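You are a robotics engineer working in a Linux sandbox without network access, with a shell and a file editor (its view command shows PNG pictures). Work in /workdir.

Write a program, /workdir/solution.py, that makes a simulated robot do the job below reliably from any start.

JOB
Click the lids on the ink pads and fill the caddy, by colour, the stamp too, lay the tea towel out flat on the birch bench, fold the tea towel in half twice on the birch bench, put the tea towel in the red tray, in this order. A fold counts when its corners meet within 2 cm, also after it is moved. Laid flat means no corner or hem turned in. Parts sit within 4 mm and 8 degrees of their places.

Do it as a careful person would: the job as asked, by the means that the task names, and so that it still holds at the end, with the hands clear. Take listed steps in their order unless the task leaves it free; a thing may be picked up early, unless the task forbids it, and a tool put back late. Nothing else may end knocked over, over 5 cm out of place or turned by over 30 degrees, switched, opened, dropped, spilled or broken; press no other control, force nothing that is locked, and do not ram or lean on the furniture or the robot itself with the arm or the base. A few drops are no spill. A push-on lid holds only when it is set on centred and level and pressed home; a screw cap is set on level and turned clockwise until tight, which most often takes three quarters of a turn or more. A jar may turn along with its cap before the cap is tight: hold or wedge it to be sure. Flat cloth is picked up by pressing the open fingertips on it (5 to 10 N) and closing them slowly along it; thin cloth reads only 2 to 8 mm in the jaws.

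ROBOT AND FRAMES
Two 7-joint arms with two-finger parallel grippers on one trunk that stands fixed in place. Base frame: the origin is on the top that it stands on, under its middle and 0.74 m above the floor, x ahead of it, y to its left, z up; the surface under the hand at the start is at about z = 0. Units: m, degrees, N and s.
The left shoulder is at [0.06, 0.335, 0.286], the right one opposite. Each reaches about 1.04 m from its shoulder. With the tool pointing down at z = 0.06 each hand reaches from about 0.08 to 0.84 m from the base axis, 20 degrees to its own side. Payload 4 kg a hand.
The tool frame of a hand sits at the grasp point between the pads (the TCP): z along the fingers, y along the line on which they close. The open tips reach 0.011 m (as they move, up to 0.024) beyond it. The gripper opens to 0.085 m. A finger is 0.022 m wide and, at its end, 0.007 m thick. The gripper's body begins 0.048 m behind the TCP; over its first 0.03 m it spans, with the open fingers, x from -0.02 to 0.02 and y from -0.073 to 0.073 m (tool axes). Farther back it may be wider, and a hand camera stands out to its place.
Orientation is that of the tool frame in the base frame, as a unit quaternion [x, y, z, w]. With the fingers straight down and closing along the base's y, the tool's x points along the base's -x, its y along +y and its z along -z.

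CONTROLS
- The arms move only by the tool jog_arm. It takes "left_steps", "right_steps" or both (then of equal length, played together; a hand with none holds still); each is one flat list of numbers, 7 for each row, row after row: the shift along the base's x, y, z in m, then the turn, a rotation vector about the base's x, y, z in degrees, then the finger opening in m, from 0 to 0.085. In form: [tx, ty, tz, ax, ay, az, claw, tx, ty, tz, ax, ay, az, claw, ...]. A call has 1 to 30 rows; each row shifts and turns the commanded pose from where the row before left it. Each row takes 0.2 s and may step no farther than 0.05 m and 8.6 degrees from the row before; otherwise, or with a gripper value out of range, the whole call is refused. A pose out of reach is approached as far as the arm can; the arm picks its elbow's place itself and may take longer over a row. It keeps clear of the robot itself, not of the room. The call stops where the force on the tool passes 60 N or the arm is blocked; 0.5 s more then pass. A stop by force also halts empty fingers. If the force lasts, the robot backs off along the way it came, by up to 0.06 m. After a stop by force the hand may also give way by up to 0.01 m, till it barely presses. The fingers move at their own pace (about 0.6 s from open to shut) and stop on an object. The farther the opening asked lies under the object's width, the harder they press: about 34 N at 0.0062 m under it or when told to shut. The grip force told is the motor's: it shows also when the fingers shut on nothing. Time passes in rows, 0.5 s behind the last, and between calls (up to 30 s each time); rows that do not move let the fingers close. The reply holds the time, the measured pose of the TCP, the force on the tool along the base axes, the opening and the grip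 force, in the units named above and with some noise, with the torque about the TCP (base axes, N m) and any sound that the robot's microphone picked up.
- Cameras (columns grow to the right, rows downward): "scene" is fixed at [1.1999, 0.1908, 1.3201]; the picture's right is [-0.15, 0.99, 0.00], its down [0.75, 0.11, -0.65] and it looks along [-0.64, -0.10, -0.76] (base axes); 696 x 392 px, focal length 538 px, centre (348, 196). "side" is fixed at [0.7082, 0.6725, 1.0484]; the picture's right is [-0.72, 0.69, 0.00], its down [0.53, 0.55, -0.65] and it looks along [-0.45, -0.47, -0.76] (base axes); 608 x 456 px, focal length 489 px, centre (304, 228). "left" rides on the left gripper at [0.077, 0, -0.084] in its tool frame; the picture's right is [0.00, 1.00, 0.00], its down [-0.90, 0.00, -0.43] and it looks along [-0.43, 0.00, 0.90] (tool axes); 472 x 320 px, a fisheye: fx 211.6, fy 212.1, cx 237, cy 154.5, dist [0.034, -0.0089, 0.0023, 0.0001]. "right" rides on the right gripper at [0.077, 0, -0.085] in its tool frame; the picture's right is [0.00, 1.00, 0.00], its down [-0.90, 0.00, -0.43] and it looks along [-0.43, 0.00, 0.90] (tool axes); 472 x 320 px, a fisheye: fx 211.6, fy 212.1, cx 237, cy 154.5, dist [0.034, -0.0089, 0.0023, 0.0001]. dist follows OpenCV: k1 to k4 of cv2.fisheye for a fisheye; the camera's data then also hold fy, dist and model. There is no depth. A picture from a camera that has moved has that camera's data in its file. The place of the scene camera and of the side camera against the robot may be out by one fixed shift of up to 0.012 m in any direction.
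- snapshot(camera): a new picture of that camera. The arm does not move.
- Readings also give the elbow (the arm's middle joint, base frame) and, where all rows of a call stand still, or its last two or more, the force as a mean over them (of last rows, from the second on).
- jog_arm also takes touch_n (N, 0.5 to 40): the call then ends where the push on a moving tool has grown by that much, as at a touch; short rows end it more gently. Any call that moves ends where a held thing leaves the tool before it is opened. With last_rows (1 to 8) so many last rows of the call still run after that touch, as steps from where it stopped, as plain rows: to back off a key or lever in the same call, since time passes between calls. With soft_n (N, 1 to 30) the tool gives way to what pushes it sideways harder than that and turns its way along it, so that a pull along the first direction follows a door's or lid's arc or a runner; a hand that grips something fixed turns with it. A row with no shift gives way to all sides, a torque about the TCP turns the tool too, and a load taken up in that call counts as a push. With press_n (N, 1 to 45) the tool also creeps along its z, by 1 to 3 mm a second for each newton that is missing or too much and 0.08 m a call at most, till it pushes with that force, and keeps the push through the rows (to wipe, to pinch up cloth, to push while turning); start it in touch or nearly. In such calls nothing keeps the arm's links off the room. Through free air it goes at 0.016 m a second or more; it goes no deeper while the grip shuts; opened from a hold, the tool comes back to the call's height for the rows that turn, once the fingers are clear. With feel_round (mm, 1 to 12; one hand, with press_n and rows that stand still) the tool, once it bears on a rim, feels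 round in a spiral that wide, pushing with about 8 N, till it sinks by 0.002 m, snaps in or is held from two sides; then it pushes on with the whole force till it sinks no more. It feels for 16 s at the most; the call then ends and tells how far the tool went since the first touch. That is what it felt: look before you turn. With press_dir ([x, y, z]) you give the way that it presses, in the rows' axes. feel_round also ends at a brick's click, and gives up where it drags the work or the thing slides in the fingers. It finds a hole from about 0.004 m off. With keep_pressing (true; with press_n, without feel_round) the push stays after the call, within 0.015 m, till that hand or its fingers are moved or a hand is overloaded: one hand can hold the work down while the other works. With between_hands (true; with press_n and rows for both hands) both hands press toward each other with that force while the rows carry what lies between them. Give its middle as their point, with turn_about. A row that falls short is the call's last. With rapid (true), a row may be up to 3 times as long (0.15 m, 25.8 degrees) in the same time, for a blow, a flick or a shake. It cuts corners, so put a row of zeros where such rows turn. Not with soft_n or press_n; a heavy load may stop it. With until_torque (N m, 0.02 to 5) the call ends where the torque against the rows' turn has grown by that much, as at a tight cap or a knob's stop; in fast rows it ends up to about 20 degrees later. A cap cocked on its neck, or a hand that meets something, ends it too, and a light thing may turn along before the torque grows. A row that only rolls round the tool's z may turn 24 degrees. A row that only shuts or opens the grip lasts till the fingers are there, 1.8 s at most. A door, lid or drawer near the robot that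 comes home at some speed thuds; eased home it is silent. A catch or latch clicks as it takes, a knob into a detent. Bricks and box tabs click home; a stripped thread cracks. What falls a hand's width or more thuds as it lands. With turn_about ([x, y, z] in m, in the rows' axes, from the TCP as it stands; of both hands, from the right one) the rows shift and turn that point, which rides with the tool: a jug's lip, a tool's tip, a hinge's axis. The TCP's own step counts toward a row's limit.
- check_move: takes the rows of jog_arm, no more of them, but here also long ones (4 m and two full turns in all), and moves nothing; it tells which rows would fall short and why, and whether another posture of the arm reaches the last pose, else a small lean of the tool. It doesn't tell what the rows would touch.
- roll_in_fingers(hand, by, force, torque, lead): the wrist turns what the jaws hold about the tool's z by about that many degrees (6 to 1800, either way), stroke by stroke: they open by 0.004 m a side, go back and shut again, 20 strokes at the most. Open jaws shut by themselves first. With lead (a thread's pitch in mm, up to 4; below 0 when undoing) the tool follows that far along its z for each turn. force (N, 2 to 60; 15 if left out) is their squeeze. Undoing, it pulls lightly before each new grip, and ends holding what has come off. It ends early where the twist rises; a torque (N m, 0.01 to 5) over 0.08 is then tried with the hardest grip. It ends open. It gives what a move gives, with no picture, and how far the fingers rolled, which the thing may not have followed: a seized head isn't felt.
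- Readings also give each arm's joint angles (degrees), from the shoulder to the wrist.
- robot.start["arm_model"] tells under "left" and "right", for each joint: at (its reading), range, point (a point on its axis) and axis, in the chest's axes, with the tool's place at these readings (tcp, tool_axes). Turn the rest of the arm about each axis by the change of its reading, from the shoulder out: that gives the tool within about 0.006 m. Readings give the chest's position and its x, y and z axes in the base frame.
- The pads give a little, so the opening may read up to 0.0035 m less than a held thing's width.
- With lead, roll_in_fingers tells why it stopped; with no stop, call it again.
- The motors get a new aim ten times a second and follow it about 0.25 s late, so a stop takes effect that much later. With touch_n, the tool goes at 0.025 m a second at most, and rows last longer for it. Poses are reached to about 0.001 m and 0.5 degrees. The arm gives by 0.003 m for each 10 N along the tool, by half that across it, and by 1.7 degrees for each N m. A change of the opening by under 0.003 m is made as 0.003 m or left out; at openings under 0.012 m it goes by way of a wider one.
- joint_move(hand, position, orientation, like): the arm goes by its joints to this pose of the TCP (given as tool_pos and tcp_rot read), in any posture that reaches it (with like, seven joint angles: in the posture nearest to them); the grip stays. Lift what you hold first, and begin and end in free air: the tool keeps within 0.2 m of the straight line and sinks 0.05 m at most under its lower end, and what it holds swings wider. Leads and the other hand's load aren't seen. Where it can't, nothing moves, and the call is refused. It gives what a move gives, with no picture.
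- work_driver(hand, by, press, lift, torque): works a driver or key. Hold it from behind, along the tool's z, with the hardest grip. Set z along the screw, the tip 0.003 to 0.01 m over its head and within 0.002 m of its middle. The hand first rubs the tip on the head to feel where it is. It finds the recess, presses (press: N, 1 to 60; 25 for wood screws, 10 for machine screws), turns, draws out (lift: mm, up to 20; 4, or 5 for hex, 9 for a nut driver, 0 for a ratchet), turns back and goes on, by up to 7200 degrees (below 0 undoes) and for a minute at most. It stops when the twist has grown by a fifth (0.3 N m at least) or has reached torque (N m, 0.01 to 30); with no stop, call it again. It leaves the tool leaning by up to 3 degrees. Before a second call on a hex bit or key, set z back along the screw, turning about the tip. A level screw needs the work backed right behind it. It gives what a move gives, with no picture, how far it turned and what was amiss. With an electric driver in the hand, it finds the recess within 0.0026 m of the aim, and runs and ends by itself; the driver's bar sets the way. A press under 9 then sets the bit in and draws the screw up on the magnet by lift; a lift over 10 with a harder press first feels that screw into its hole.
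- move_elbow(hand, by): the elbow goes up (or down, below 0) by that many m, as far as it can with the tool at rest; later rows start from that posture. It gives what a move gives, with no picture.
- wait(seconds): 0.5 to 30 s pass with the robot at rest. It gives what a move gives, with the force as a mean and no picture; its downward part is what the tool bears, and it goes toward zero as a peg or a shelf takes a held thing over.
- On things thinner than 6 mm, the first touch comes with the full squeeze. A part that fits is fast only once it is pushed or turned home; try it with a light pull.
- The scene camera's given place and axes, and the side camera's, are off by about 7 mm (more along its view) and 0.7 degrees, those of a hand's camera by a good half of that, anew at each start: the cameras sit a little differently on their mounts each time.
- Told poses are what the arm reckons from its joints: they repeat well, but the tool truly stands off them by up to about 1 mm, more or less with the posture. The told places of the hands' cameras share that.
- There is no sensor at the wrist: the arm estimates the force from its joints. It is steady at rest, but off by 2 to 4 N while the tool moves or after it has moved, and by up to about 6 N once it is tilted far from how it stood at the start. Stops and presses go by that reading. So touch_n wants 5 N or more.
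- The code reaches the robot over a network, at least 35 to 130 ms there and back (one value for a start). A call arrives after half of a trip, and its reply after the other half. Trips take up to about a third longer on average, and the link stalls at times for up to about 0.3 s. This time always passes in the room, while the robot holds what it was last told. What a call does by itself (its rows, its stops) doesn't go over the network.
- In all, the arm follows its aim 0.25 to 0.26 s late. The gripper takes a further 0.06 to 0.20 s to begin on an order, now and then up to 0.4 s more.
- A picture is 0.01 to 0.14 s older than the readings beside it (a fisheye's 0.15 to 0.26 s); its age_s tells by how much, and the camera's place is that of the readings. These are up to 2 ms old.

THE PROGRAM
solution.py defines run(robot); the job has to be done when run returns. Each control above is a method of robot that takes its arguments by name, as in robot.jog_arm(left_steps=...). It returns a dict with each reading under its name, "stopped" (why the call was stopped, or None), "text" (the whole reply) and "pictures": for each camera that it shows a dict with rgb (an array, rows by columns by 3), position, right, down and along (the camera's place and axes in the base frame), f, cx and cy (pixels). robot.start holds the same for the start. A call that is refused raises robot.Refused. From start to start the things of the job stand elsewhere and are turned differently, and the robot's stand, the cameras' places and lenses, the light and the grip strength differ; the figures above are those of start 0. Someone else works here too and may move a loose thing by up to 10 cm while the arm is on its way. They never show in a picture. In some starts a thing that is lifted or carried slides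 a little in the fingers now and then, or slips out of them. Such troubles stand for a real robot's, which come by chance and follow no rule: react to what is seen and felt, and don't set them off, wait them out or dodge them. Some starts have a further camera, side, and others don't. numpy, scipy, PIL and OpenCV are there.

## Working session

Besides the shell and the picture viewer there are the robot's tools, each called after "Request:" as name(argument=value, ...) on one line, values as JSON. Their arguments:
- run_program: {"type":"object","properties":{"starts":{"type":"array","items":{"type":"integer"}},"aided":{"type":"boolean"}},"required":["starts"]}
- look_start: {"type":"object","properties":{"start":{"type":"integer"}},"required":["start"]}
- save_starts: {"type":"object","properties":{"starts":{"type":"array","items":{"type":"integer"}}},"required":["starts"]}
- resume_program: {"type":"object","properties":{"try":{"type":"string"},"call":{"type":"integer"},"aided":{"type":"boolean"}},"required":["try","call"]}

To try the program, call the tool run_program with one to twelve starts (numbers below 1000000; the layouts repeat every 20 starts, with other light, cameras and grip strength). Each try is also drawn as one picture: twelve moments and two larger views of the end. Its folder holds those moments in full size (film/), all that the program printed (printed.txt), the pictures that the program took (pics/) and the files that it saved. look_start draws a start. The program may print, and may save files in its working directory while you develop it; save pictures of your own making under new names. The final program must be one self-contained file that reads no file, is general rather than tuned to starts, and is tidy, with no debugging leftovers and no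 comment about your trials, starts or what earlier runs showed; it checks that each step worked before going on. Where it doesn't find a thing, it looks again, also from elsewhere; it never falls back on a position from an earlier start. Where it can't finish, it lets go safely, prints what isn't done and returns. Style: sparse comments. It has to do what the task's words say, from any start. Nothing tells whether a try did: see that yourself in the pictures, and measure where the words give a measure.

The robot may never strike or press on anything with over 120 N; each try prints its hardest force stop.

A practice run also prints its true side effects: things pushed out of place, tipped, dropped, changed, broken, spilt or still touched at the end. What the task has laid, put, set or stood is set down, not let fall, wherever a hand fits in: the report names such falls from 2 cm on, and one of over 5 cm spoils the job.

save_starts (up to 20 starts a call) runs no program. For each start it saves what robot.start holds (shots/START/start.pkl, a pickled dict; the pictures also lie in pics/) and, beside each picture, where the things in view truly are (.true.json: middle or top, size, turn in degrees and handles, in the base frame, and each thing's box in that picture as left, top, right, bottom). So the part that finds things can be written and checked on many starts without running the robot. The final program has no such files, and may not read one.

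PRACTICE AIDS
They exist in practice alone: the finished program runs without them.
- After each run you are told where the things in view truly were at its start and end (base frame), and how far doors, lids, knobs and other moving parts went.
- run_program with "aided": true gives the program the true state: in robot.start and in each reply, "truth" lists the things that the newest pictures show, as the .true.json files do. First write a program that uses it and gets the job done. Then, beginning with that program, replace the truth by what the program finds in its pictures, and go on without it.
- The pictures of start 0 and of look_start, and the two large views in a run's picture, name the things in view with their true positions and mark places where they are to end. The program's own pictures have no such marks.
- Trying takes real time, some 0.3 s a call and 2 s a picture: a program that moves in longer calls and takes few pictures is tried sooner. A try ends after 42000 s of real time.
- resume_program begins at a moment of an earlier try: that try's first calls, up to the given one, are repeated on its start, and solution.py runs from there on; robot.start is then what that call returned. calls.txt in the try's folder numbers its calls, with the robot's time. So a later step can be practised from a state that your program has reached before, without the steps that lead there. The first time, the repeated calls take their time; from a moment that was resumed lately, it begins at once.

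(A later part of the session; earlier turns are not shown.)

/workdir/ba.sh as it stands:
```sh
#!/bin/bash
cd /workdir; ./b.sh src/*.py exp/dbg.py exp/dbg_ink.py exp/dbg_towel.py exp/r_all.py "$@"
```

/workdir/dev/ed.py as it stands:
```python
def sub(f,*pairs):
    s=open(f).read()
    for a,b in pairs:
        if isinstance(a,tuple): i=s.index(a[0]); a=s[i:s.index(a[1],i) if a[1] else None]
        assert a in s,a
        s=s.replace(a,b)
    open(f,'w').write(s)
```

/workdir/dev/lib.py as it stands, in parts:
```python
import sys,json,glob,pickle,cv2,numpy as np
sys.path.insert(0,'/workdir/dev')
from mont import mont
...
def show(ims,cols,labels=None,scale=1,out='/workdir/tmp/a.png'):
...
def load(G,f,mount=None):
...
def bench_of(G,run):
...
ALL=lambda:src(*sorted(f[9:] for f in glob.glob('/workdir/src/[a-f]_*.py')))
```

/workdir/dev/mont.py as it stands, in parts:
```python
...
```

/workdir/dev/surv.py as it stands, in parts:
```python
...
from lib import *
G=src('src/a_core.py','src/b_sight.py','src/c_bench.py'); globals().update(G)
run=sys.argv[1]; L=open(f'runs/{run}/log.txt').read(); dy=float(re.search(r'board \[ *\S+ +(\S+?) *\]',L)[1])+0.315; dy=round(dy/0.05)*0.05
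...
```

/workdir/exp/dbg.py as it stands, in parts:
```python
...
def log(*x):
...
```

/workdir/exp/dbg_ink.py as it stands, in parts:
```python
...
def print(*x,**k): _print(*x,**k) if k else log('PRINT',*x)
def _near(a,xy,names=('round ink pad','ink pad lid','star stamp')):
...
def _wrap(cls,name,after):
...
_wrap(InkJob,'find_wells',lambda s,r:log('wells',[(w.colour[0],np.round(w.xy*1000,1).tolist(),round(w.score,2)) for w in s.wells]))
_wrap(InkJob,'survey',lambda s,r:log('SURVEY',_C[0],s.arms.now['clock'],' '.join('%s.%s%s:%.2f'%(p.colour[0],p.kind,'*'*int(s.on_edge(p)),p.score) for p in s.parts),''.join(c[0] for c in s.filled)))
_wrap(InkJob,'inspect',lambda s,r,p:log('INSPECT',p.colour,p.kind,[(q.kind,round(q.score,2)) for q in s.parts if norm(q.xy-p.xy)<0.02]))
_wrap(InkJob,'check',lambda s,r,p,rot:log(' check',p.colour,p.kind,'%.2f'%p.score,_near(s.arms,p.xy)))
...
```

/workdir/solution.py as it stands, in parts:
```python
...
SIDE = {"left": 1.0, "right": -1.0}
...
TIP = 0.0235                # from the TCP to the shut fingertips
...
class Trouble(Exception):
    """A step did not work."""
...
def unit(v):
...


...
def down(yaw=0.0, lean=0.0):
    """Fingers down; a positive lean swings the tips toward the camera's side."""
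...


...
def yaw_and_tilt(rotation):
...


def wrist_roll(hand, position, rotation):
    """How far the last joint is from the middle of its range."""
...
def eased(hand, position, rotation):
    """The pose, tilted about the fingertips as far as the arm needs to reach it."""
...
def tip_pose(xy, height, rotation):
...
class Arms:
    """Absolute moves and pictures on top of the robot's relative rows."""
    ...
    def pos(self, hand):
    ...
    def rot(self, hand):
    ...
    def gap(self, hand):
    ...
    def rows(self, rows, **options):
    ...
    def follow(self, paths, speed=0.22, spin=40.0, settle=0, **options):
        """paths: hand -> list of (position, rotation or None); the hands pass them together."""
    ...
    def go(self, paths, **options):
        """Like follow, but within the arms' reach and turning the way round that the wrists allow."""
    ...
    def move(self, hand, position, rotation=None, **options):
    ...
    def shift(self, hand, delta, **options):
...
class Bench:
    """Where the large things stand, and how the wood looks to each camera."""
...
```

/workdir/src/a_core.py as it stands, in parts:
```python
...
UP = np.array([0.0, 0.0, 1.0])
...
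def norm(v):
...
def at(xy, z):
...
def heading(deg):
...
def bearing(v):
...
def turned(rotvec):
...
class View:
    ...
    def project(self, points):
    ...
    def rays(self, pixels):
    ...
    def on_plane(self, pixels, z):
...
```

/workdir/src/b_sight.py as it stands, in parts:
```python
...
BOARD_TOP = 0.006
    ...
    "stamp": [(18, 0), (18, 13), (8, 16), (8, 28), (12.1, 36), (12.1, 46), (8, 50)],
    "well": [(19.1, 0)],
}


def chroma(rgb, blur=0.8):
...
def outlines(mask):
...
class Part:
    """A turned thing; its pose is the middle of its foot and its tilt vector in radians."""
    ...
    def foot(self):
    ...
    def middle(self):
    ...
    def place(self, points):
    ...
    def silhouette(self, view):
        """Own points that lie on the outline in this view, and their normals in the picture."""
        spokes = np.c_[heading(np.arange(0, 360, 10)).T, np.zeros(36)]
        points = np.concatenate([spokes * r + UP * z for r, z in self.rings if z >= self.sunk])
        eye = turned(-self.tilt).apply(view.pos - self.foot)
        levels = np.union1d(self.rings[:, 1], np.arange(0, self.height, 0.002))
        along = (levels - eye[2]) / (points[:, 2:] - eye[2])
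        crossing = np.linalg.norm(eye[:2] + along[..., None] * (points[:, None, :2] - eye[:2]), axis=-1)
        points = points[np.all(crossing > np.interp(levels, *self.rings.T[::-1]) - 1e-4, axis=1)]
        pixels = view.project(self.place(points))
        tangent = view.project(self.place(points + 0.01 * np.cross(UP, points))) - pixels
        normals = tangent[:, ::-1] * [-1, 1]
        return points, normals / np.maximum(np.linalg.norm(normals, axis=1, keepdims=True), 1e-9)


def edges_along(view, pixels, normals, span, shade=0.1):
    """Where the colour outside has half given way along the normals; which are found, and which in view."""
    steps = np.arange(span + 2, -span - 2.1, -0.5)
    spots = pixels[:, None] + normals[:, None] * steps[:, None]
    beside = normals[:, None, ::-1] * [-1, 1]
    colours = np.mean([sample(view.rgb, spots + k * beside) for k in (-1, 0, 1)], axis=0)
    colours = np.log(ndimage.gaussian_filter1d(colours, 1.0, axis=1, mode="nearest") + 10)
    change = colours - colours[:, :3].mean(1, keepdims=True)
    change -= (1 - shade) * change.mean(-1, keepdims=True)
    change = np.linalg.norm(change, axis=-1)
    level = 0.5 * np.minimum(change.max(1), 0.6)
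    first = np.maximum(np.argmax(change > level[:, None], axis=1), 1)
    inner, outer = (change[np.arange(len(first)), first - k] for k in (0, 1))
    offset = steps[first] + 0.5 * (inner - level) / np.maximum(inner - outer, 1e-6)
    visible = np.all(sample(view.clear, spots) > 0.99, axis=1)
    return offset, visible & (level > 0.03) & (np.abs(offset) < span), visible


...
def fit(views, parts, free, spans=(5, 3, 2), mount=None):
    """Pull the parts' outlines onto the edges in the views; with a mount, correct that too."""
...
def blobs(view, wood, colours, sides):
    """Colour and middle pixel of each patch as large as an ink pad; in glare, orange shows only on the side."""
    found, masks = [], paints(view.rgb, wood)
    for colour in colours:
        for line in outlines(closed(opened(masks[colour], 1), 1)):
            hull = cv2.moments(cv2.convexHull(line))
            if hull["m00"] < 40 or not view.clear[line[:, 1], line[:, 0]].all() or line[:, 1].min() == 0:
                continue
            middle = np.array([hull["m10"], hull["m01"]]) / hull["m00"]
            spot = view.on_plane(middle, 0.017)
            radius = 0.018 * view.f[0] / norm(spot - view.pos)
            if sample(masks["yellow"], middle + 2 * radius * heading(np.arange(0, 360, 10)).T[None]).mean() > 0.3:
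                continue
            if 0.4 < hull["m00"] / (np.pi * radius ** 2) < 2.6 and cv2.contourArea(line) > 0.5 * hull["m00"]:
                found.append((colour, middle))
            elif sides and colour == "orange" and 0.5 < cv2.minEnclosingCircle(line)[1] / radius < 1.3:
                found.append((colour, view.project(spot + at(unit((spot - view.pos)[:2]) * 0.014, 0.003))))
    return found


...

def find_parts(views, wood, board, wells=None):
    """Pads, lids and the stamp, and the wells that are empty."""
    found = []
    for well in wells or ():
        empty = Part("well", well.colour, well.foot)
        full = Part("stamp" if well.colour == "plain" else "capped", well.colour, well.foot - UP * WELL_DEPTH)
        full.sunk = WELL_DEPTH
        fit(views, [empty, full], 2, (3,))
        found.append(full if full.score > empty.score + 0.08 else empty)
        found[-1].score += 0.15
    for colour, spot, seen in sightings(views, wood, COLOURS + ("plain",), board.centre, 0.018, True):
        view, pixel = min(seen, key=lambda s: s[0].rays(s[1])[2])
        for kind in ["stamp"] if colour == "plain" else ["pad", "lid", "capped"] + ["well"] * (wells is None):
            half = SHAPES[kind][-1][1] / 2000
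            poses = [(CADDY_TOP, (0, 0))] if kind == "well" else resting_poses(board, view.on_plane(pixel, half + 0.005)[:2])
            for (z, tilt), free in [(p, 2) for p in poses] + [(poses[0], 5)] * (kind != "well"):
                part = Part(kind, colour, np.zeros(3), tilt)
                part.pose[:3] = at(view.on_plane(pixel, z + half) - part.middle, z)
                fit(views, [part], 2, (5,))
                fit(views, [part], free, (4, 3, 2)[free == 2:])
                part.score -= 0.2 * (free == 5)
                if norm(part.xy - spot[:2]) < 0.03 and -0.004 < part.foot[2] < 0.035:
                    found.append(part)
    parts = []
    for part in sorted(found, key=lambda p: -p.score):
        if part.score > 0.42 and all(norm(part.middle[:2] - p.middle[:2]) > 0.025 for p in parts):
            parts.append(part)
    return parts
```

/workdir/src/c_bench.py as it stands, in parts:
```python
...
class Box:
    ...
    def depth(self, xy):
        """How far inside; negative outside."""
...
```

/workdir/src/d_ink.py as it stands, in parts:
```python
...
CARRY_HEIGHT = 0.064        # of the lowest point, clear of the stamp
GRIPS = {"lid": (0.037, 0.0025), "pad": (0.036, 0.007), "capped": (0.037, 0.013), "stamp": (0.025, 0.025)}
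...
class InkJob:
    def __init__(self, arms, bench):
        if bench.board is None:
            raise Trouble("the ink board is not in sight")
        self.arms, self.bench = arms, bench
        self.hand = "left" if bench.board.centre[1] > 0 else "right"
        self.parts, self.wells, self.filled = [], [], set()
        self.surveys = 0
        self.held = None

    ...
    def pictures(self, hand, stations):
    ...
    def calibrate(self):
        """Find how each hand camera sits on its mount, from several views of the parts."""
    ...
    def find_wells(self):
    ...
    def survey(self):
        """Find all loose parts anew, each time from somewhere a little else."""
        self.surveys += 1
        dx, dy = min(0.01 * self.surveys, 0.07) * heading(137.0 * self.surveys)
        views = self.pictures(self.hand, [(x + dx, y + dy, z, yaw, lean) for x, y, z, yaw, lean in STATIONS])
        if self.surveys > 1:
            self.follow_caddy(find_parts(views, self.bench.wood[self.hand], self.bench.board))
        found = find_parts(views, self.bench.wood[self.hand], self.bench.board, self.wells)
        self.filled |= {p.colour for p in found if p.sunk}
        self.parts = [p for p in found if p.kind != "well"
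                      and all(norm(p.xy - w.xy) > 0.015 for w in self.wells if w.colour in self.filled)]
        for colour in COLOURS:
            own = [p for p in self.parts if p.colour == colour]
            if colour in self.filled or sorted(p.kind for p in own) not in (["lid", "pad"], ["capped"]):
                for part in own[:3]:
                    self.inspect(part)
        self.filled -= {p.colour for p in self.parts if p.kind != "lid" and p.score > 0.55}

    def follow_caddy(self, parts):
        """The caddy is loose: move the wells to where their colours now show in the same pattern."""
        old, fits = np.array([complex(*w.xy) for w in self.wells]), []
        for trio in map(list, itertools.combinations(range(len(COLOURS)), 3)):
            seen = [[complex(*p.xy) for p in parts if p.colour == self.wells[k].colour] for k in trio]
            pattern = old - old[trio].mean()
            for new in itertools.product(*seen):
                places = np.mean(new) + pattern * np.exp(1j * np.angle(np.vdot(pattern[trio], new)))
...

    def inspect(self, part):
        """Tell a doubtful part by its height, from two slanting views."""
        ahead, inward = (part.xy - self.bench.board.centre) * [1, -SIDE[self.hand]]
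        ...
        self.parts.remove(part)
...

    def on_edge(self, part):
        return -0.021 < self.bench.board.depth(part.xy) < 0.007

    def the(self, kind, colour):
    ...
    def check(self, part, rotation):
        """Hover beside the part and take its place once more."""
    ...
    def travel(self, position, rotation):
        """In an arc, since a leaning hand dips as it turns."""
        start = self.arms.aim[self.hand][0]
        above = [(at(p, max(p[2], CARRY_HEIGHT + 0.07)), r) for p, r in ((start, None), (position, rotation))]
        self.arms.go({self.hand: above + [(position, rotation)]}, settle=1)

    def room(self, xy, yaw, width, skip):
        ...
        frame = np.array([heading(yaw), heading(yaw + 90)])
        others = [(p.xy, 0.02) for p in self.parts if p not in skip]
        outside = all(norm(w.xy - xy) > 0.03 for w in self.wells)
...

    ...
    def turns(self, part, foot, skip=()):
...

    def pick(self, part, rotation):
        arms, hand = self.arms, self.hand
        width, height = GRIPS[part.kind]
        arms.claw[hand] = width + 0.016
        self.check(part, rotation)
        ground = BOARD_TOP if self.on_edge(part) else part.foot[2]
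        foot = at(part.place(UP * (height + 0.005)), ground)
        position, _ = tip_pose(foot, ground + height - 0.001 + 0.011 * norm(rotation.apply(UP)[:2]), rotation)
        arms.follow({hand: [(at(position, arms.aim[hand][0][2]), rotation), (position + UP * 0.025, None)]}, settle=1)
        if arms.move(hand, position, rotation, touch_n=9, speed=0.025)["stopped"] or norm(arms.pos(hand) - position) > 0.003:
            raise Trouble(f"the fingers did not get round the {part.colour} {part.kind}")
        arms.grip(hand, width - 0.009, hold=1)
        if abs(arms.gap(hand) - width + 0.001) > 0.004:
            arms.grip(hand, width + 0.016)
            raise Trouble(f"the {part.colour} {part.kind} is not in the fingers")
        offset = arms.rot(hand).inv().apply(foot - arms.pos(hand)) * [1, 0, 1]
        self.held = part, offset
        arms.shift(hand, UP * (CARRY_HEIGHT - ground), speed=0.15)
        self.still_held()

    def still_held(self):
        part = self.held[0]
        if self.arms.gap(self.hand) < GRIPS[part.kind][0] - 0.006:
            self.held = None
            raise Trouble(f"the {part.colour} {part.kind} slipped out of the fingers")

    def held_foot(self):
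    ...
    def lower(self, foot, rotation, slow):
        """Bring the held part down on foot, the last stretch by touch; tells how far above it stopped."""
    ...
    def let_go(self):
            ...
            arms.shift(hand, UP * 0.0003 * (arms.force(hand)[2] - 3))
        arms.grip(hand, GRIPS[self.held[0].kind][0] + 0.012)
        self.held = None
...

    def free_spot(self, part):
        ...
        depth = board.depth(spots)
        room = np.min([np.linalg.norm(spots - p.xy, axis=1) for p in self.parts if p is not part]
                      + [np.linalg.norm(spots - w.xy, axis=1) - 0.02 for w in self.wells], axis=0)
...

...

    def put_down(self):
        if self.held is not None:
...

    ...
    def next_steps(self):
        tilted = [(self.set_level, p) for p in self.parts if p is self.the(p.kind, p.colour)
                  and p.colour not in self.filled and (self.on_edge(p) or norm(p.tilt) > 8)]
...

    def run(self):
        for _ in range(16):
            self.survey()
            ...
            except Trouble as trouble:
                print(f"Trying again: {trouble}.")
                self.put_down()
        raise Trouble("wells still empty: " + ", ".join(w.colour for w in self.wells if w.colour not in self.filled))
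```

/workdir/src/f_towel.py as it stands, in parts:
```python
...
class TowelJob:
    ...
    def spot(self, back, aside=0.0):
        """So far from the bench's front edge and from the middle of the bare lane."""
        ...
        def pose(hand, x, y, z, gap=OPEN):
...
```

View /workdir/tmp/a.png

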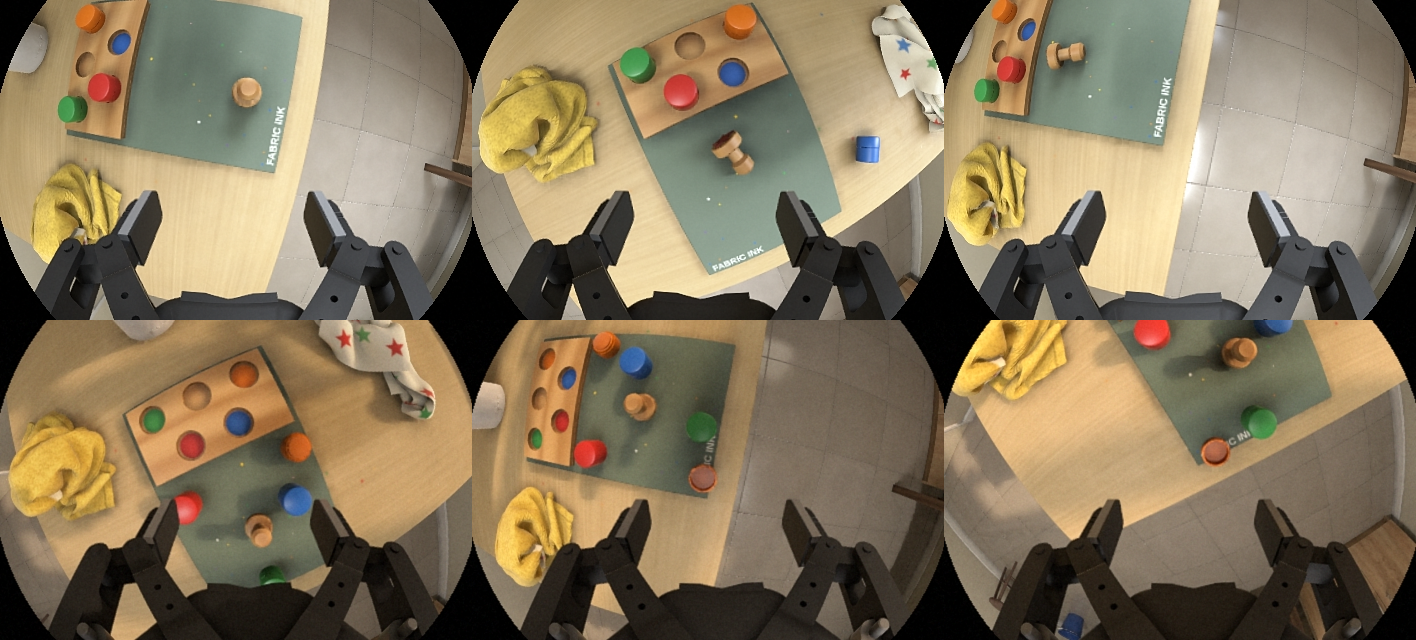

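```bash
cd /workdir && cat > dev/crop.py <<'E'
from lib import *
G=ALL()
def crops(run,lo,hi,cond,n=8,size=160):
    I=[];L=[]
    for f in sorted(glob.glob(f'/workdir/runs/{run}/v*.pkl')):
        if not lo<=int(f[-8:-4])<=hi: continue
        v=load(G,f)
        for t in v.d['truth']:
            if 'tilt' in t and cond(t):
                u=v.project(t['centre']); d=np.linalg.norm(v.pos-t['centre']); r=int(0.04*212/d)
                if 0<u[0]<472 and 0<u[1]<320 and v.clear[int(u[1]),int(u[0])]:
                    I.append(cv2.resize(cv2.getRectSubPix(np.uint8(v.rgb),(2*r,2*r),tuple(u)),(size,size),interpolation=cv2.INTER_CUBIC)); L.append('%s %.2f'%(v.name,d))
    return I[:n],L[:n]
if __name__=='__main__':
    A=[crops('060_start42',165,210,lambda t:t['tilt']>170),crops('060_start42',95,160,lambda t:'lid' in t['name'] and t['centre'][1]<-0.39 and t['centre'][0]>0.48),
       crops('060_start44',195,260,lambda t:t['tilt']>80 and 'round' in t['name']),crops('060_start44',211,260,lambda t:t['tilt']>80 and 'stamp' in t['name'])]
    I=[];L=[]
    for i,l in A: I+=i+[0*i[0]]*(8-len(i)); L+=l+['']*(8-len(l))
    show(I,8,L)
E
python3 dev/crop.py; grep -c "left the tool" runs/05[0-3]_*/log.txt | tr '\n' ' '
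```

```text
runs/050_start1/log.txt:0 runs/051_start1/log.txt:0 runs/052_start1/log.txt:0 runs/053_start20/log.txt:0 runs/053_start24/log.txt:0 runs/053_start25/log.txt:0 runs/053_start27/log.txt:3 runs/053_start30/log.txt:1 runs/053_start31/log.txt:1 runs/053_start33/log.txt:1 runs/053_start36/log.txt:1 runs/053_start38/log.txt:1 runs/053_start39/log.txt:0 
```

View /workdir/tmp/a.png

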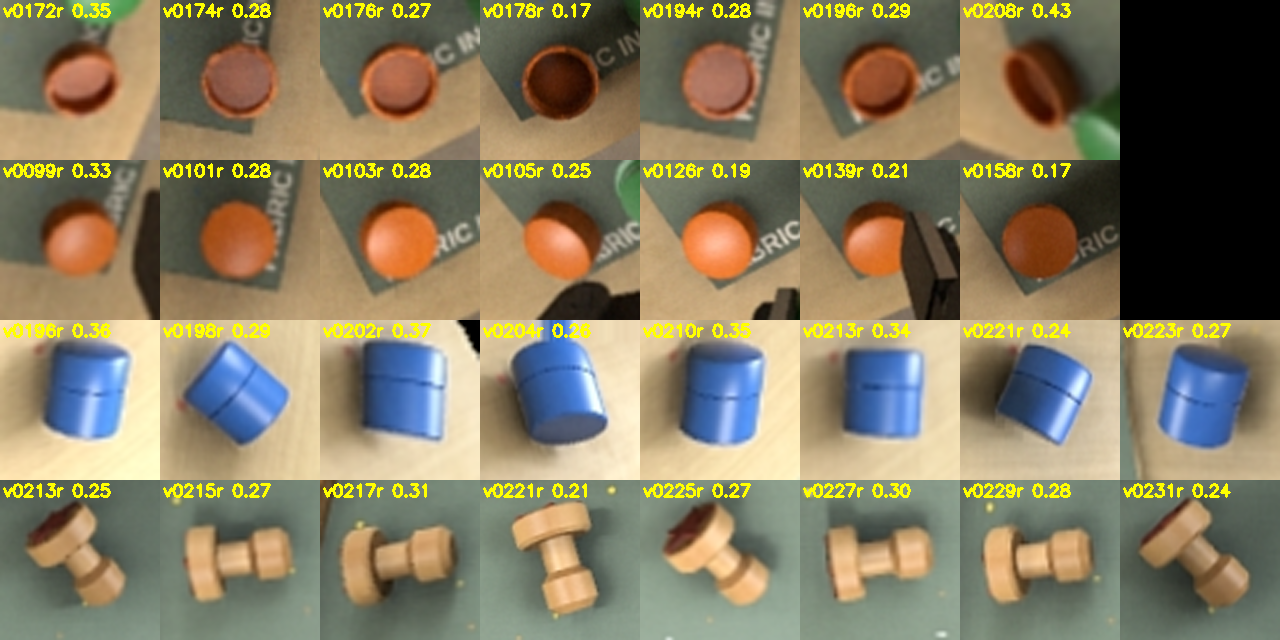

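```bash
cd /workdir && cp src/b_sight.py exp/b_sight_060.py && cp src/d_ink.py exp/d_ink_060.py && cp src/f_towel.py exp/f_towel_060.py && cat src/c_bench.py dev/surv2.py && python3 - <<'E'
import sys; sys.path.insert(0,'dev')
from ed import sub
sub('src/b_sight.py',
('''def edges_along(''','''class Fallen(Part):
    """A part on its side, with its top toward that bearing, or with none, on its head."""

    def __init__(self, kind, colour, spot, toward=None):
        super().__init__(kind, colour, np.zeros(3))
        self.toward, self.ground = toward, spot[2]
        tilt = np.radians(180 if toward is None else 100 if kind == "stamp" else 90)
        self.pose[3:] = tilt * heading((toward or 0) + 90)
        self.pose[:3] = at(spot - self.middle, spot[2] + np.max(self.rings @ [np.sin(tilt), -np.cos(tilt)]))

    def silhouette(self, view):
        rings = view.project(self.place(np.array([SPOKES * r + UP * z for r, z in self.rings])))
        origin = rings.min((0, 1)) - 1
        cells = np.int32(8 * (rings - origin) + 0.5)
        mask = np.zeros(cells.max((0, 1))[::-1] + 8, np.uint8)
        for pair in zip(cells, cells[1:]):
            cv2.fillConvexPoly(mask, cv2.convexHull(np.concatenate(pair)), 1)
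        line = outlines(mask)[0] / 8 + origin
        step = len(line) // 80 + 1
        normals = (np.roll(line, -step, 0) - np.roll(line, step, 0))[::2 * step, ::-1] * [-1, 1]
        points = view.pos + view.rays(line[::2 * step]) * norm(self.middle - view.pos)
        return turned(-self.tilt).apply(points - self.foot), normals / np.linalg.norm(normals, axis=1, keepdims=True)


def edges_along('''),
('''        spokes = np.c_[heading(np.arange(0, 360, 10)).T, np.zeros(36)]
        points = np.concatenate([spokes * r''','''        points = np.concatenate([SPOKES * r'''),
('''    "well": [(19.1, 0)],
}
''','''    "well": [(19.1, 0)],
}
SPOKES = np.c_[heading(np.arange(0, 360, 10)).T, np.zeros(36)]
'''),
("2 * radius * heading(np.arange(0, 360, 10)).T[None]","2 * radius * SPOKES[None, :, :2]"),
('''def find_parts(views, wood, board, wells=None):
    """Pads, lids and the stamp, and the wells that are empty."""''','''def fallen_fits(views, kind, colour, spot):
    parts = [Fallen(kind, colour, spot)]
    for toward in range(0, 360, 45):
        part = Fallen(kind, colour, spot, toward)
        fit(views, [part], 2, (7,))
        fit(views, [part], 5, (6, 4, 3))
        parts.append(Fallen(kind, colour, at(part.middle, spot[2]), bearing(part.middle - part.foot)))
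    for part in parts:
        fit(views, [part], 2)
        part.score -= 0.03
    return parts


def find_parts(views, wood, board, wells=None, upset=()):
    """Pads, lids and the stamp, and the wells that are empty; parts of the upset colours may have fallen over."""'''),
('''                    found.append(part)
    parts = []''','''                    found.append(part)
            if colour in upset:
                xy = view.on_plane(pixel, 0.02)[:2]
                found += fallen_fits(views, kind, colour, at(xy, BOARD_TOP * (board.depth(xy) > 0)))
    parts = []'''))
E
cat > dev/fall.py <<'E'
# fall.py RUN lo hi n: fallen-part detection on consecutive groups of n views
from lib import *
import re,time
G=ALL(); globals().update({k:G[k] for k in('Part','Fallen','find_parts','at','norm','bearing')})
def wells_of(run):
    W=eval(re.search(r'^wells (.*)',open(f'/workdir/runs/{run}/log.txt').read(),re.M)[1]); N={c[0]:c for c in G['COLOURS']+('plain',)}
    return [Part('well',N[c],at(np.array(p)/1000,0.02)) for c,p,s in W]
def name(p): return '%s.%s%s:%.2f'%(p.colour[0],p.kind,'' if not isinstance(p,Fallen) else '^' if p.toward is None else '>%d'%p.toward,p.score)
ALLP=[]; _i=Part.__init__
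def _init(s,*x): _i(s,*x); ALLP.append(s)
Part.__init__=_init
def test(run,V,upset=G['COLOURS']+('plain',)):
    b=bench_of(G,run); del ALLP[:]; t0=time.time()
    P=[p for p in find_parts(V,b.wood['right'],b.board,wells_of(run),upset) if p.kind!='well' and not p.sunk]
    print(run,V[0].name,len(V),'%.0fs'%(time.time()-t0),' '.join(map(name,P)))
    T={tuple(t['centre']):t for v in V for t in v.d['truth'] if t.get('tilt',0)>40}
    for t in T.values():
        C=sorted([p for p in ALLP if norm(p.middle[:2]-t['centre'][:2])<0.02 and (not isinstance(p,Fallen) or p.toward is None or p.toward%45)],key=lambda p:-p.score); S=[]
        for p in C:
            k=(p.kind,isinstance(p,Fallen),p.place(np.array([0,0,1.]))-p.foot)
            if not any(k[:2]==q[:2] and k[2]@q[2]>0.8 for q,_ in S): S.append((k,p))
        print('    T',t['name'][-3:],t['centre'],t['tilt'],'|',*[name(p) for _,p in S[:4]],np.round((S[0][1].middle-t['centre'])*1000,1) if S else '')
if __name__=='__main__':
    run=sys.argv[1]; lo,hi,n=map(int,sys.argv[2:5])
    V=[load(G,f) for f in sorted(glob.glob(f'/workdir/runs/{run}/v*.pkl')) if lo<=int(f[-8:-4])<=hi]
    for i in range(0,len(V),n): test(run,V[i:i+n])
E
python3 dev/fall.py 060_start44 213 219 4;python3 dev/fall.py 060_start44 225 255 4; python3 dev/fall.py 060_start42 168 176 4
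```

```text
# ---------------------------------------------------------------- the bench

TRAY_RIM = 0.035
QUADRANTS = np.array([[1, 1], [1, -1], [-1, -1], [-1, 1]])  # far left, far right, near right, near left


class Plan:
    """A top view at one height; rows run along x, columns along y."""

    def __init__(self, view, centre, half, z=0.0, step=0.002):
        self.origin, self.step = np.subtract(centre, half), step
        self.xy = self.origin + step * np.dstack(np.indices(np.int32(np.broadcast_to(half, 2) * 2 / step)))
        pixels = view.project(np.dstack([self.xy, np.full(self.xy.shape[:2], z)]))
        self.rgb = sample(view.rgb, pixels)
        self.clear = sample(view.clear, pixels) > 0.99

    def largest(self, mask, least):
        """The outline of the largest patch, if it has that area."""
        line = max(outlines(mask), key=cv2.contourArea, default=None)
        if line is not None and cv2.contourArea(line) * self.step ** 2 > least:
            return self.origin + self.step * line[:, ::-1]
        return None


class Box:
    """The smallest rectangle round some points; its first axis is the one nearer to x."""

    def __init__(self, points):
        angle = wrap(cv2.minAreaRect(np.float32(points * 1000))[2], 90.0)
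        self.axes = np.array([heading(angle), heading(angle + 90)])
        own = points @ self.axes.T
        self.half = np.ptp(own, axis=0) / 2
        self.centre = (own.min(0) + self.half) @ self.axes

    def margins(self, xy):
        return self.half - np.abs((xy - self.centre) @ self.axes.T)

    def depth(self, xy):
        """How far inside; negative outside."""
        return self.margins(xy).min(-1)

    def corners(self, margin=0.0):
        return self.centre + QUADRANTS * (self.half + margin) @ self.axes


class Bench:
    """Where the large things stand, and how the wood looks to each camera."""

    def __init__(self, arms):
        self.arms = arms
        self.board = self.caddy = self.tray = self.edge = None
        for x, y, z in ((0.33, 0.22, 0.42), (0.3, 0.38, 0.48), (0.38, 0.3, 0.34)):
            arms.go({h: [(np.array([x, SIDE[h] * y, z]), down(SIDE[h] * 10))] for h in HANDS})
            views = {h: arms.look(h) for h in HANDS}
            self.wood = {h: wood_tone(views[h]) for h in HANDS}
            for h in HANDS:
                self.see_board(h, views[h])
                self.see_tray(OTHER[h], views[OTHER[h]])
                self.see_edge(h, views[h])
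            if self.board and self.tray and self.edge:
                break

    def see_board(self, hand, view):
        plan = Plan(view, (0.34, 0.0), (0.21, 0.65), BOARD_TOP)
        mask = opened(paints(plan.rgb, self.wood[hand])["board"] & plan.clear, 1)
        mask = opened(ndimage.binary_fill_holes(mask) & closed(mask, 11), 5)
        line = plan.largest(grown(mask, 1), 0.015)
        if line is not None:
            self.board = Box(line)

    def see_tray(self, hand, view):
        plan = Plan(view, (0.36, 0.0), (0.3, 0.7), TRAY_RIM)
        line = plan.largest(opened(paints(plan.rgb, self.wood[hand])["tray"] & plan.clear, 3), 0.05)
        if line is not None:
            self.tray = Box(line)
        return line is not None

    def wood_in(self, hand, plan):
        return np.all(np.abs(chroma(plan.rgb) - self.wood[hand]) < [0.08, 0.09], axis=-1) & plan.clear

    def see_edge(self, hand, view):
        plan = Plan(view, (0.55, 0.0), (0.2, 0.2))
        share = self.wood_in(hand, plan).sum(1) / np.maximum(plan.clear.sum(1), 20)
        ends = np.flatnonzero((share[:-1] > 0.4) & (share[1:] <= 0.4))
        if len(ends):
            self.edge = plan.xy[ends[-1], 0, 0]

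    def sharpen_edge(self, views):
        places = []
        for view in views:
            plan = Plan(view, (self.edge, view.pos[1]), (0.02, 0.25), step=0.0005)
            bare = plan.clear.all(0) & (self.wood_in(view.hand, plan)[:20].mean(0) > 0.3)
            fall = -np.diff(plan.rgb[:, bare] @ [1.0, 0.0, -0.5], axis=0)
            if bare.sum() > 100:
                fall = np.median(ndimage.gaussian_filter1d(fall, 4, axis=0), axis=1)
                places.append(plan.xy[np.argmax(fall), 0, 0])
        self.edge = np.mean(places or [self.edge])

    def obstacles(self):
        """The corners and the height of each."""
        things = [(self.board, 0.004, BOARD_TOP), (self.caddy, 0.044, 0.04), (self.tray, 0.006, TRAY_RIM)]
        return [(box.corners(margin), top) for box, margin, top in things if box]

    def ground(self, xy, radius):
        """The height of what stands near that spot."""
        return max([top for corners, top in self.obstacles() if Box(corners).depth(xy) > -radius], default=0.0)

    def lane(self):
        """The least and the greatest y of the bare stretch in the middle."""
        sides = [corners[:, 1] for corners, _ in self.obstacles()]
        return (max([y.max() for y in sides if y.mean() < 0], default=-0.3),
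                min([y.min() for y in sides if y.mean() > 0], default=0.3))

    def park(self, hand):
        out = max(0.35, SIDE[hand] * self.board.centre[1] + 0.245)
        self.arms.go({hand: [(np.array([0.36, SIDE[hand] * out, 0.28]), down(SIDE[hand] * 90))]})
# surv2.py RUNGLOB...: evaluate find_parts on the saved surveys against the truth
import sys,time; sys.path.insert(0,'dev')
from lib import *
G=ALL(); Part=G['Part']
tot=miss=false=0; T=0
for pat in sys.argv[1:]:
  for d in sorted(glob.glob(f'runs/{pat}')):
    run=d[5:]
    try: b=bench_of(G,run)
    except Exception as e: continue
    fs=sorted(glob.glob(d+'/v*.pkl')); zs=[]
    for f in fs:
        p=pickle.load(open(f,'rb')); zs.append(round(p['pictures'][p['hand']]['position'][2],2))
    import re
    W=eval(re.search(r'^wells (.*)',open(d+'/log.txt').read(),re.M)[1]); full={c[0]:c for c in G['COLOURS']+('plain',)}
    wells=[Part('well',full[c],[x/1000,y/1000,0.02]) for c,(x,y),s in W]
    ks=[k for k in range(len(fs)-3) if zs[k:k+4]==[0.27,0.28,0.28,0.26]]
    out=[]
    for k in ks[:3]+ks[3:][-1:]:
        V=[load(G,f) for f in fs[k:k+4]]; t0=time.time()
        P=[p for p in G['find_parts'](V,b.wood[V[0].hand],b.board,wells) if p.kind!='well']; T+=time.time()-t0
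        tr={tuple(np.round(t['centre'][:2],3)):t for v in V for t in v.d.get('truth',[]) if t['name'] in('round ink pad','ink pad lid','star stamp')}
        m=[(t['name'][-3:],c) for c,t in tr.items() if not any(np.linalg.norm(p.middle[:2]-c)<0.006 for p in P)]
        f=[(p.colour[0],p.kind,p.xy.round(2).tolist(),round(p.score,2)) for p in P if not any(np.linalg.norm(p.middle[:2]-c)<0.006 for c in tr)]
        tot+=1; miss+=len(m); false+=len(f)
        if m or f: out.append(f'{V[0].name} miss {[(n,float(c[0]),float(c[1])) for n,c in m]} false {f}')
    print(run,len(ks),' | '.join(out),flush=True)
print(tot,'surveys',miss,'missed',false,'false',T/tot)
060_start44 v0213r 4 8s b.capped>153:0.75 p.stamp>15:0.57
    T pad [0.454, -0.191, 0.018] 90 | b.capped>153:0.75 b.lid>64:0.54 b.pad>61:0.52 b.lid>-121:0.52 [-2.8  3.6  0.3]
    T amp [0.376, -0.372, 0.022] 100 | p.stamp>15:0.57 o.lid>13:0.44 o.lid>-166:0.44 o.lid>-40:0.37 [ 0.9  0.9 -0.4]
    T lid [0.442, -0.185, 0.018] 90 | b.capped>153:0.75 b.lid>64:0.54 b.pad>61:0.52 b.lid>-121:0.52 [ 9.2 -2.4  0.3]
060_start44 v0225r 4 7s b.capped>-26:0.71 p.stamp>15:0.59
    T pad [0.454, -0.191, 0.018] 90 | b.capped>-26:0.71 b.capped>151:0.69 b.lid>153:0.55 b.lid>-29:0.52 [-1.2  1.8  0.3]
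    T amp [0.376, -0.372, 0.022] 100 | p.stamp>15:0.59 o.lid>-166:0.55 o.lid>14:0.51 o.lid>123:0.37 [ 0.5  0.9 -0.4]
    T lid [0.442, -0.185, 0.018] 90 | b.capped>-26:0.71 b.capped>151:0.69 b.lid>153:0.55 b.lid>-29:0.52 [10.8 -4.2  0.3]
060_start44 v0233r 4 7s b.capped>147:0.71 p.stamp>14:0.60
    T pad [0.454, -0.191, 0.018] 90 | b.capped>147:0.71 b.capped>-35:0.62 b.pad>179:0.57 b.lid>136:0.56 [-1.6  3.7  0.3]
    T amp [0.376, -0.372, 0.022] 100 | p.stamp>14:0.60 o.lid>2:0.40 p.stamp>164:0.29 p.stamp>-147:0.28 [ 0.9  1.3 -0.4]
    T lid [0.442, -0.185, 0.018] 90 | b.capped>147:0.71 b.capped>-35:0.62 b.pad>179:0.57 b.lid>136:0.56 [10.4 -2.3  0.3]
060_start44 v0241r 4 1s b.capped>154:0.66 p.stamp>14:0.63
    T pad [0.454, -0.191, 0.018] 90 | b.capped>154:0.66 b.capped>-24:0.59 b.lid>157:0.48 b.lid>-26:0.48 [-3.7  3.1  0.3]
    T amp [0.376, -0.372, 0.022] 100 | p.stamp>14:0.63 p.stamp>-142:0.29 p.stamp>179:0.26 p.stamp:0.25 [ 1.   0.7 -0.4]
    T lid [0.442, -0.185, 0.018] 90 | b.capped>154:0.66 b.capped>-24:0.59 b.lid>157:0.48 b.lid>-26:0.48 [ 8.3 -2.9  0.3]
060_start44 v0249r 4 5s b.capped>157:0.77 p.stamp>15:0.58
    T pad [0.454, -0.191, 0.018] 90 | b.capped>157:0.77 b.capped>-24:0.76 b.pad>154:0.54 b.lid>-30:0.49 [-3.8  2.8  0.3]
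    T amp [0.376, -0.372, 0.022] 100 | p.stamp>15:0.58 p.stamp>-144:0.28 p.stamp:0.26 o.lid>-53:0.25 [ 0.8  0.8 -0.4]
    T lid [0.442, -0.185, 0.018] 90 | b.capped>157:0.77 b.capped>-24:0.76 b.pad>154:0.54 b.lid>-30:0.49 [ 8.2 -3.2  0.3]
060_start42 v0170r 4 11s p.stamp:0.78 b.capped^:0.75 r.capped:0.75 g.capped:0.74 o.pad:0.71 o.lid:0.52
    T lid [0.514, -0.394, 0.014] 180 | o.lid:0.52 o.capped:0.38 o.pad>-52:0.36 o.pad>124:0.32 [-0.  -1.   1.6]
```

```bash
cd /workdir && python3 - <<'E'
import sys; sys.path.insert(0,'dev')
from ed import sub
sub('src/b_sight.py',
('''            if colour in upset:
                xy = view.on_plane(pixel, 0.02)[:2]
                found += fallen_fits(views, kind, colour, at(xy, BOARD_TOP * (board.depth(xy) > 0)))
''','''            xy = view.on_plane(pixel, 0.02)[:2]
            for z in {BOARD_TOP * (board.depth(xy) > margin) for margin in (-0.01, 0.01) if colour in upset}:
                found += fallen_fits(views, kind, colour, at(xy, z))
'''))
sub('src/d_ink.py',
('''self.parts, self.wells, self.filled = [], [], set()''','''self.parts, self.wells, self.filled, self.upset = [], [], set(), set()'''),
(('''        found = find_parts(views, self.bench.wood[self.hand], self.bench.board, self.wells)
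        self.filled |=''','''    def follow_caddy'''),'''        found = find_parts(views, self.bench.wood[self.hand], self.bench.board, self.wells, self.upset)
        self.filled |= {p.colour for p in found if p.sunk}
        self.parts = [p for p in found if p.kind != "well"
                      and all(norm(p.xy - w.xy) > 0.015 for w in self.wells if w.colour in self.filled)]
        for colour in (w.colour for w in self.wells):
            if colour in self.upset or not self.in_order(colour):
                for part in [p for p in self.parts if p.colour == colour][:3]:
                    self.inspect(part)
        self.filled -= {p.colour for p in self.parts if p.kind != "lid" and p.score > 0.55}
        self.upset = {w.colour for w in self.wells if not self.in_order(w.colour)} - self.filled

    def in_order(self, colour):
        kinds = sorted("fallen" if isinstance(p, Fallen) else p.kind for p in self.parts if p.colour == colour)
        return not kinds if colour in self.filled else kinds in (["lid", "pad"], ["capped"], ["stamp"])

'''),
(('''        """Tell a doubtful part''','''    def on_edge'''),'''        """Tell a doubtful part from close, slanting views."""
        stations = []
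        for yaw in (60, 180, 300):
            lens = part.middle[:2] - 0.12 * heading(SIDE[self.hand] * yaw)
            stations.append((*(lens - self.bench.board.centre) * [1, -SIDE[self.hand]], 0.18, yaw, -20))
        views = self.pictures(self.hand, stations)
        found = find_parts(views, self.bench.wood[self.hand], self.bench.board, self.wells, self.upset & {part.colour})
        self.parts.remove(part)
        self.parts += [p for p in found if p.colour == part.colour and norm((p.middle - part.middle)[:2]) < 0.02
                       and p.kind != "well" and not p.sunk]

'''),
('''        """In an arc, since a leaning hand dips as it turns."""
        start = self.arms.aim[self.hand][0]
        above = [(at(p, max(p[2], CARRY_HEIGHT + 0.07)), r) for p, r in ((start, None), (position, rotation))]
''','''        """A leaning hand dips as it turns, so it goes in an arc."""
        ends = self.arms.aim[self.hand], (position, rotation)
        height = CARRY_HEIGHT + TIP + 0.002 * max(norm(yaw_and_tilt(r)[1]) for _, r in ends)
        above = [(at(p, max(p[2], height if self.held else CARRY_HEIGHT + 0.07)), r) for p, r in ends]
'''),
('''others = [(p.xy, 0.02) for p in self.parts if p not in skip]''','''others = [(p.middle[:2], 0.02) for p in self.parts if p not in skip]'''),
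(('''    def pick(self''','''    def still_held'''),'''    def pick(self, part, rotation):
        width, height = GRIPS[part.kind]
        self.arms.claw[self.hand] = width + 0.016
        self.check(part, rotation)
        ground = BOARD_TOP if self.on_edge(part) else part.foot[2]
        self.take(part, at(part.place(UP * (height + 0.005)), ground), height, width, rotation)

    def take(self, part, foot, height, width, rotation):
        arms, hand = self.arms, self.hand
        position, _ = tip_pose(foot, foot[2] + height - 0.001 + 0.011 * norm(rotation.apply(UP)[:2]), rotation)
        arms.follow({hand: [(at(position, arms.aim[hand][0][2]), rotation), (position + UP * 0.025, None)]}, settle=1)
        if arms.move(hand, position, rotation, touch_n=9, speed=0.025)["stopped"] or norm(arms.pos(hand) - position) > 0.003:
            raise Trouble(f"the fingers did not get round the {part.colour} {part.kind}")
        self.clamp(part, foot, width, CARRY_HEIGHT - foot[2])

    def clamp(self, part, foot, width, lift):
        arms, hand = self.arms, self.hand
        arms.grip(hand, width - 0.009, hold=1)
        if abs(arms.gap(hand) - width + 0.001) > 0.004:
            arms.grip(hand, width + 0.016)
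            raise Trouble(f"the {part.colour} {part.kind} is not in the fingers")
        self.held = part, arms.rot(hand).inv().apply(foot - arms.pos(hand)) * [1, 0, 1], width
        arms.shift(hand, UP * lift, speed=0.15)
        self.still_held()

'''),
('''        part = self.held[0]
        if self.arms.gap(self.hand) < GRIPS[part.kind][0] - 0.006:''','''        part, _, width = self.held
        if self.arms.gap(self.hand) < width - 0.006:'''),
('''arms.grip(hand, GRIPS[self.held[0].kind][0] + 0.012)''','''arms.grip(hand, self.held[2] + 0.012)'''),
('''np.linalg.norm(spots - p.xy, axis=1) for p in self.parts if p is not part''','''np.linalg.norm(spots - p.middle[:2], axis=1) for p in self.parts if p is not part'''),
('''    def put_down(self):''','''    def clear_spot(self, part):
        """On the board, with room beside it for a hand that leans far outward."""
        others = [p.middle[:2] for p in self.parts if p is not part] + [w.xy for w in self.wells]
        spots = self.bench.board.centre + list(itertools.product((0.075, 0.05, 0.1), (0.0, -0.035, 0.035, -0.07, 0.07)))
        reach = [[0, SIDE[self.hand] * y] for y in (0.0, 0.06, 0.12)]
        return at(max(spots, key=lambda s: min(0.12, *(norm(s + r - p) for r in reach for p in others))), BOARD_TOP)

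    def stand_up(self, part):
        """Bring a fallen part to a clear spot and turn it upright there, a quarter turn with each grip."""
        arms, hand, width, lying = self.arms, self.hand, 0.0365, part.toward is not None
        spot, yaw = self.clear_spot(part), SIDE[hand] * 90
        if lying:
            around = 180 * (abs(wrist_roll(hand, part.middle, down(part.toward + 180))) > 155)
            take, give = eased(hand, part.middle, down(part.toward + 180 + around))[1], down(yaw + around)
        else:
            around, take, give = 0, self.turns(part, spot)[0], down(yaw)
        arms.claw[hand] = width + 0.016
        self.check(part, take)
        self.take(part, at(part.place(UP * 0.009), part.ground), 0.013 if lying else part.height - 0.011, width, take)
        self.lower(spot, down(yaw + around) * down(yaw_and_tilt(take)[0]).inv() * take, 0.012)
        before, after = down(yaw, -30), down(yaw, 62)
        for grip, ahead, below in () if around else ((part.height - 0.009, 0.018, 0.0), (0.013, 0.009, 0.0))[lying:]:
            arms.grip(hand, width + 0.008)
            self.held = None
            arms.go({hand: [tip_pose(spot, BOARD_TOP + grip + up, before) for up in (0.003, 0.0)]}, spin=20, settle=2)
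            self.clamp(part, spot + [0, SIDE[hand] * ahead, grip], width, 0.02)
            arms.go({hand: [tip_pose(spot, BOARD_TOP + 0.035, after)]}, spin=30)
            self.lower(spot, after, 0.01)
        self.let_go()

    def put_down(self):'''),
(('''        tilted = [''','''    def run(self)'''),'''        todo = [p for p in self.parts if p is self.the(p.kind, p.colour) and p.colour not in self.filled]
        fallen = [(self.stand_up, p) for p in todo if isinstance(p, Fallen)]
        ready = [w for w in self.wells if w.colour not in self.filled and all(p.colour != w.colour for _, p in fallen)]
        tilted = [(self.set_level, p) for p in todo if not isinstance(p, Fallen) and (self.on_edge(p) or norm(p.tilt) > 8)]
        lids = [(self.cap, self.the("lid", w.colour), self.the("pad", w.colour)) for w in ready]
        loose = [(self.stow, self.the("stamp" if w.colour == "plain" else "capped", w.colour), w) for w in ready]
        return tilted or list(filter(all, lids)) or list(filter(all, loose)) or fallen[:1]

'''),
('''        for _ in range(16):''','''        for _ in range(24):'''),
('''                print(f"Trying again: {trouble}.")
''','''                print(f"Trying again: {trouble}.")
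                self.upset.add(things[0].colour)
'''))
sub('src/d_ink.py',
('''for grip, ahead, below in () if around else ((part.height - 0.009, 0.018, 0.0), (0.013, 0.009, 0.0))[lying:]:''','''for grip, ahead in () if around else ((part.height - 0.009, 0.018), (0.013, 0.009))[lying:]:'''),
('''take, give = eased(hand, part.middle, down(part.toward + 180 + around))[1], down(yaw + around)''','''take = eased(hand, part.middle, down(part.toward + 180 + around))[1]'''),
('''around, take, give = 0, self.turns(part, spot)[0], down(yaw)''','''around, take = 0, self.turns(part, spot)[0]'''))
E
cat > exp/drop.py <<'E'

_rng=np.random.default_rng(); _DROPPED=set(); _travel=InkJob.travel
def _drop_travel(s,position,rotation):
    if s.held and not isinstance(s.held[0],Fallen):
        key=(s.held[0].kind,s.held[0].colour)
        if key not in _DROPPED:
            _DROPPED.add(key)
            if _rng.random()<0.55:
                a,h=s.arms,s.hand; p=a.aim[h][0]; d=(position-p)*[1,1,0]; a.shift(h,d*_rng.random()*0.6+UP*0.02*_rng.random())
                st=unit(d)*0.03; w=s.held[2]
                a.rows({h:[np.r_[st,0,0,0,w+0.002]]*3}); a.grip(h,w-0.009,hold=1); log('DROP',key,_C[0])
    _travel(s,position,rotation)
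InkJob.travel=_drop_travel
def run(robot):
    a=Arms(robot); b=Bench(a); i=InkJob(a,b); i.calibrate(); i.find_wells()
    try: i.run(); log('RESULT ok')
    except Trouble as e: log('RESULT',e)
E
python3 - <<'E'
import sys; sys.path.insert(0,'/workdir/dev')
from ed import sub
sub('/workdir/exp/dbg_ink.py',
("""' '.join('%s.%s%s:%.2f'%(p.colour[0],p.kind,'*'*int(s.on_edge(p)),p.score) for p in s.parts),''.join(c[0] for c in s.filled)))""",
"""' '.join(_nm(p)+'*'*int(s.on_edge(p)) for p in s.parts),''.join(c[0] for c in s.filled),[(t['name'][-3:],t['centre'],t['tilt']) for t in s.arms.now.get('truth',[]) if t.get('tilt',0)>25] or ''))"""),
("""log('INSPECT',p.colour,p.kind,[(q.kind,round(q.score,2)) for q in s.parts if norm(q.xy-p.xy)<0.02]))""",
"""log('INSPECT',_C[0],_nm(p),[_nm(q) for q in s.parts if norm(q.middle-p.middle)<0.025],[(x[0],x[3]) for x in _near(s.arms,p.middle)]))
_wrap(InkJob,'stand_up',lambda s,r,p:log('STOOD',_C[0],_nm(p)))
def _nm(p): return '%s.%s%s:%.2f'%(p.colour[0],p.kind,'' if not isinstance(p,Fallen) else '^' if p.toward is None else '>%d'%p.toward,p.score)"""))
E
./ba.sh exp/drop.py; python3 -m pyflakes solution.py 2>/dev/null | head
```

```text
(no output)
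```

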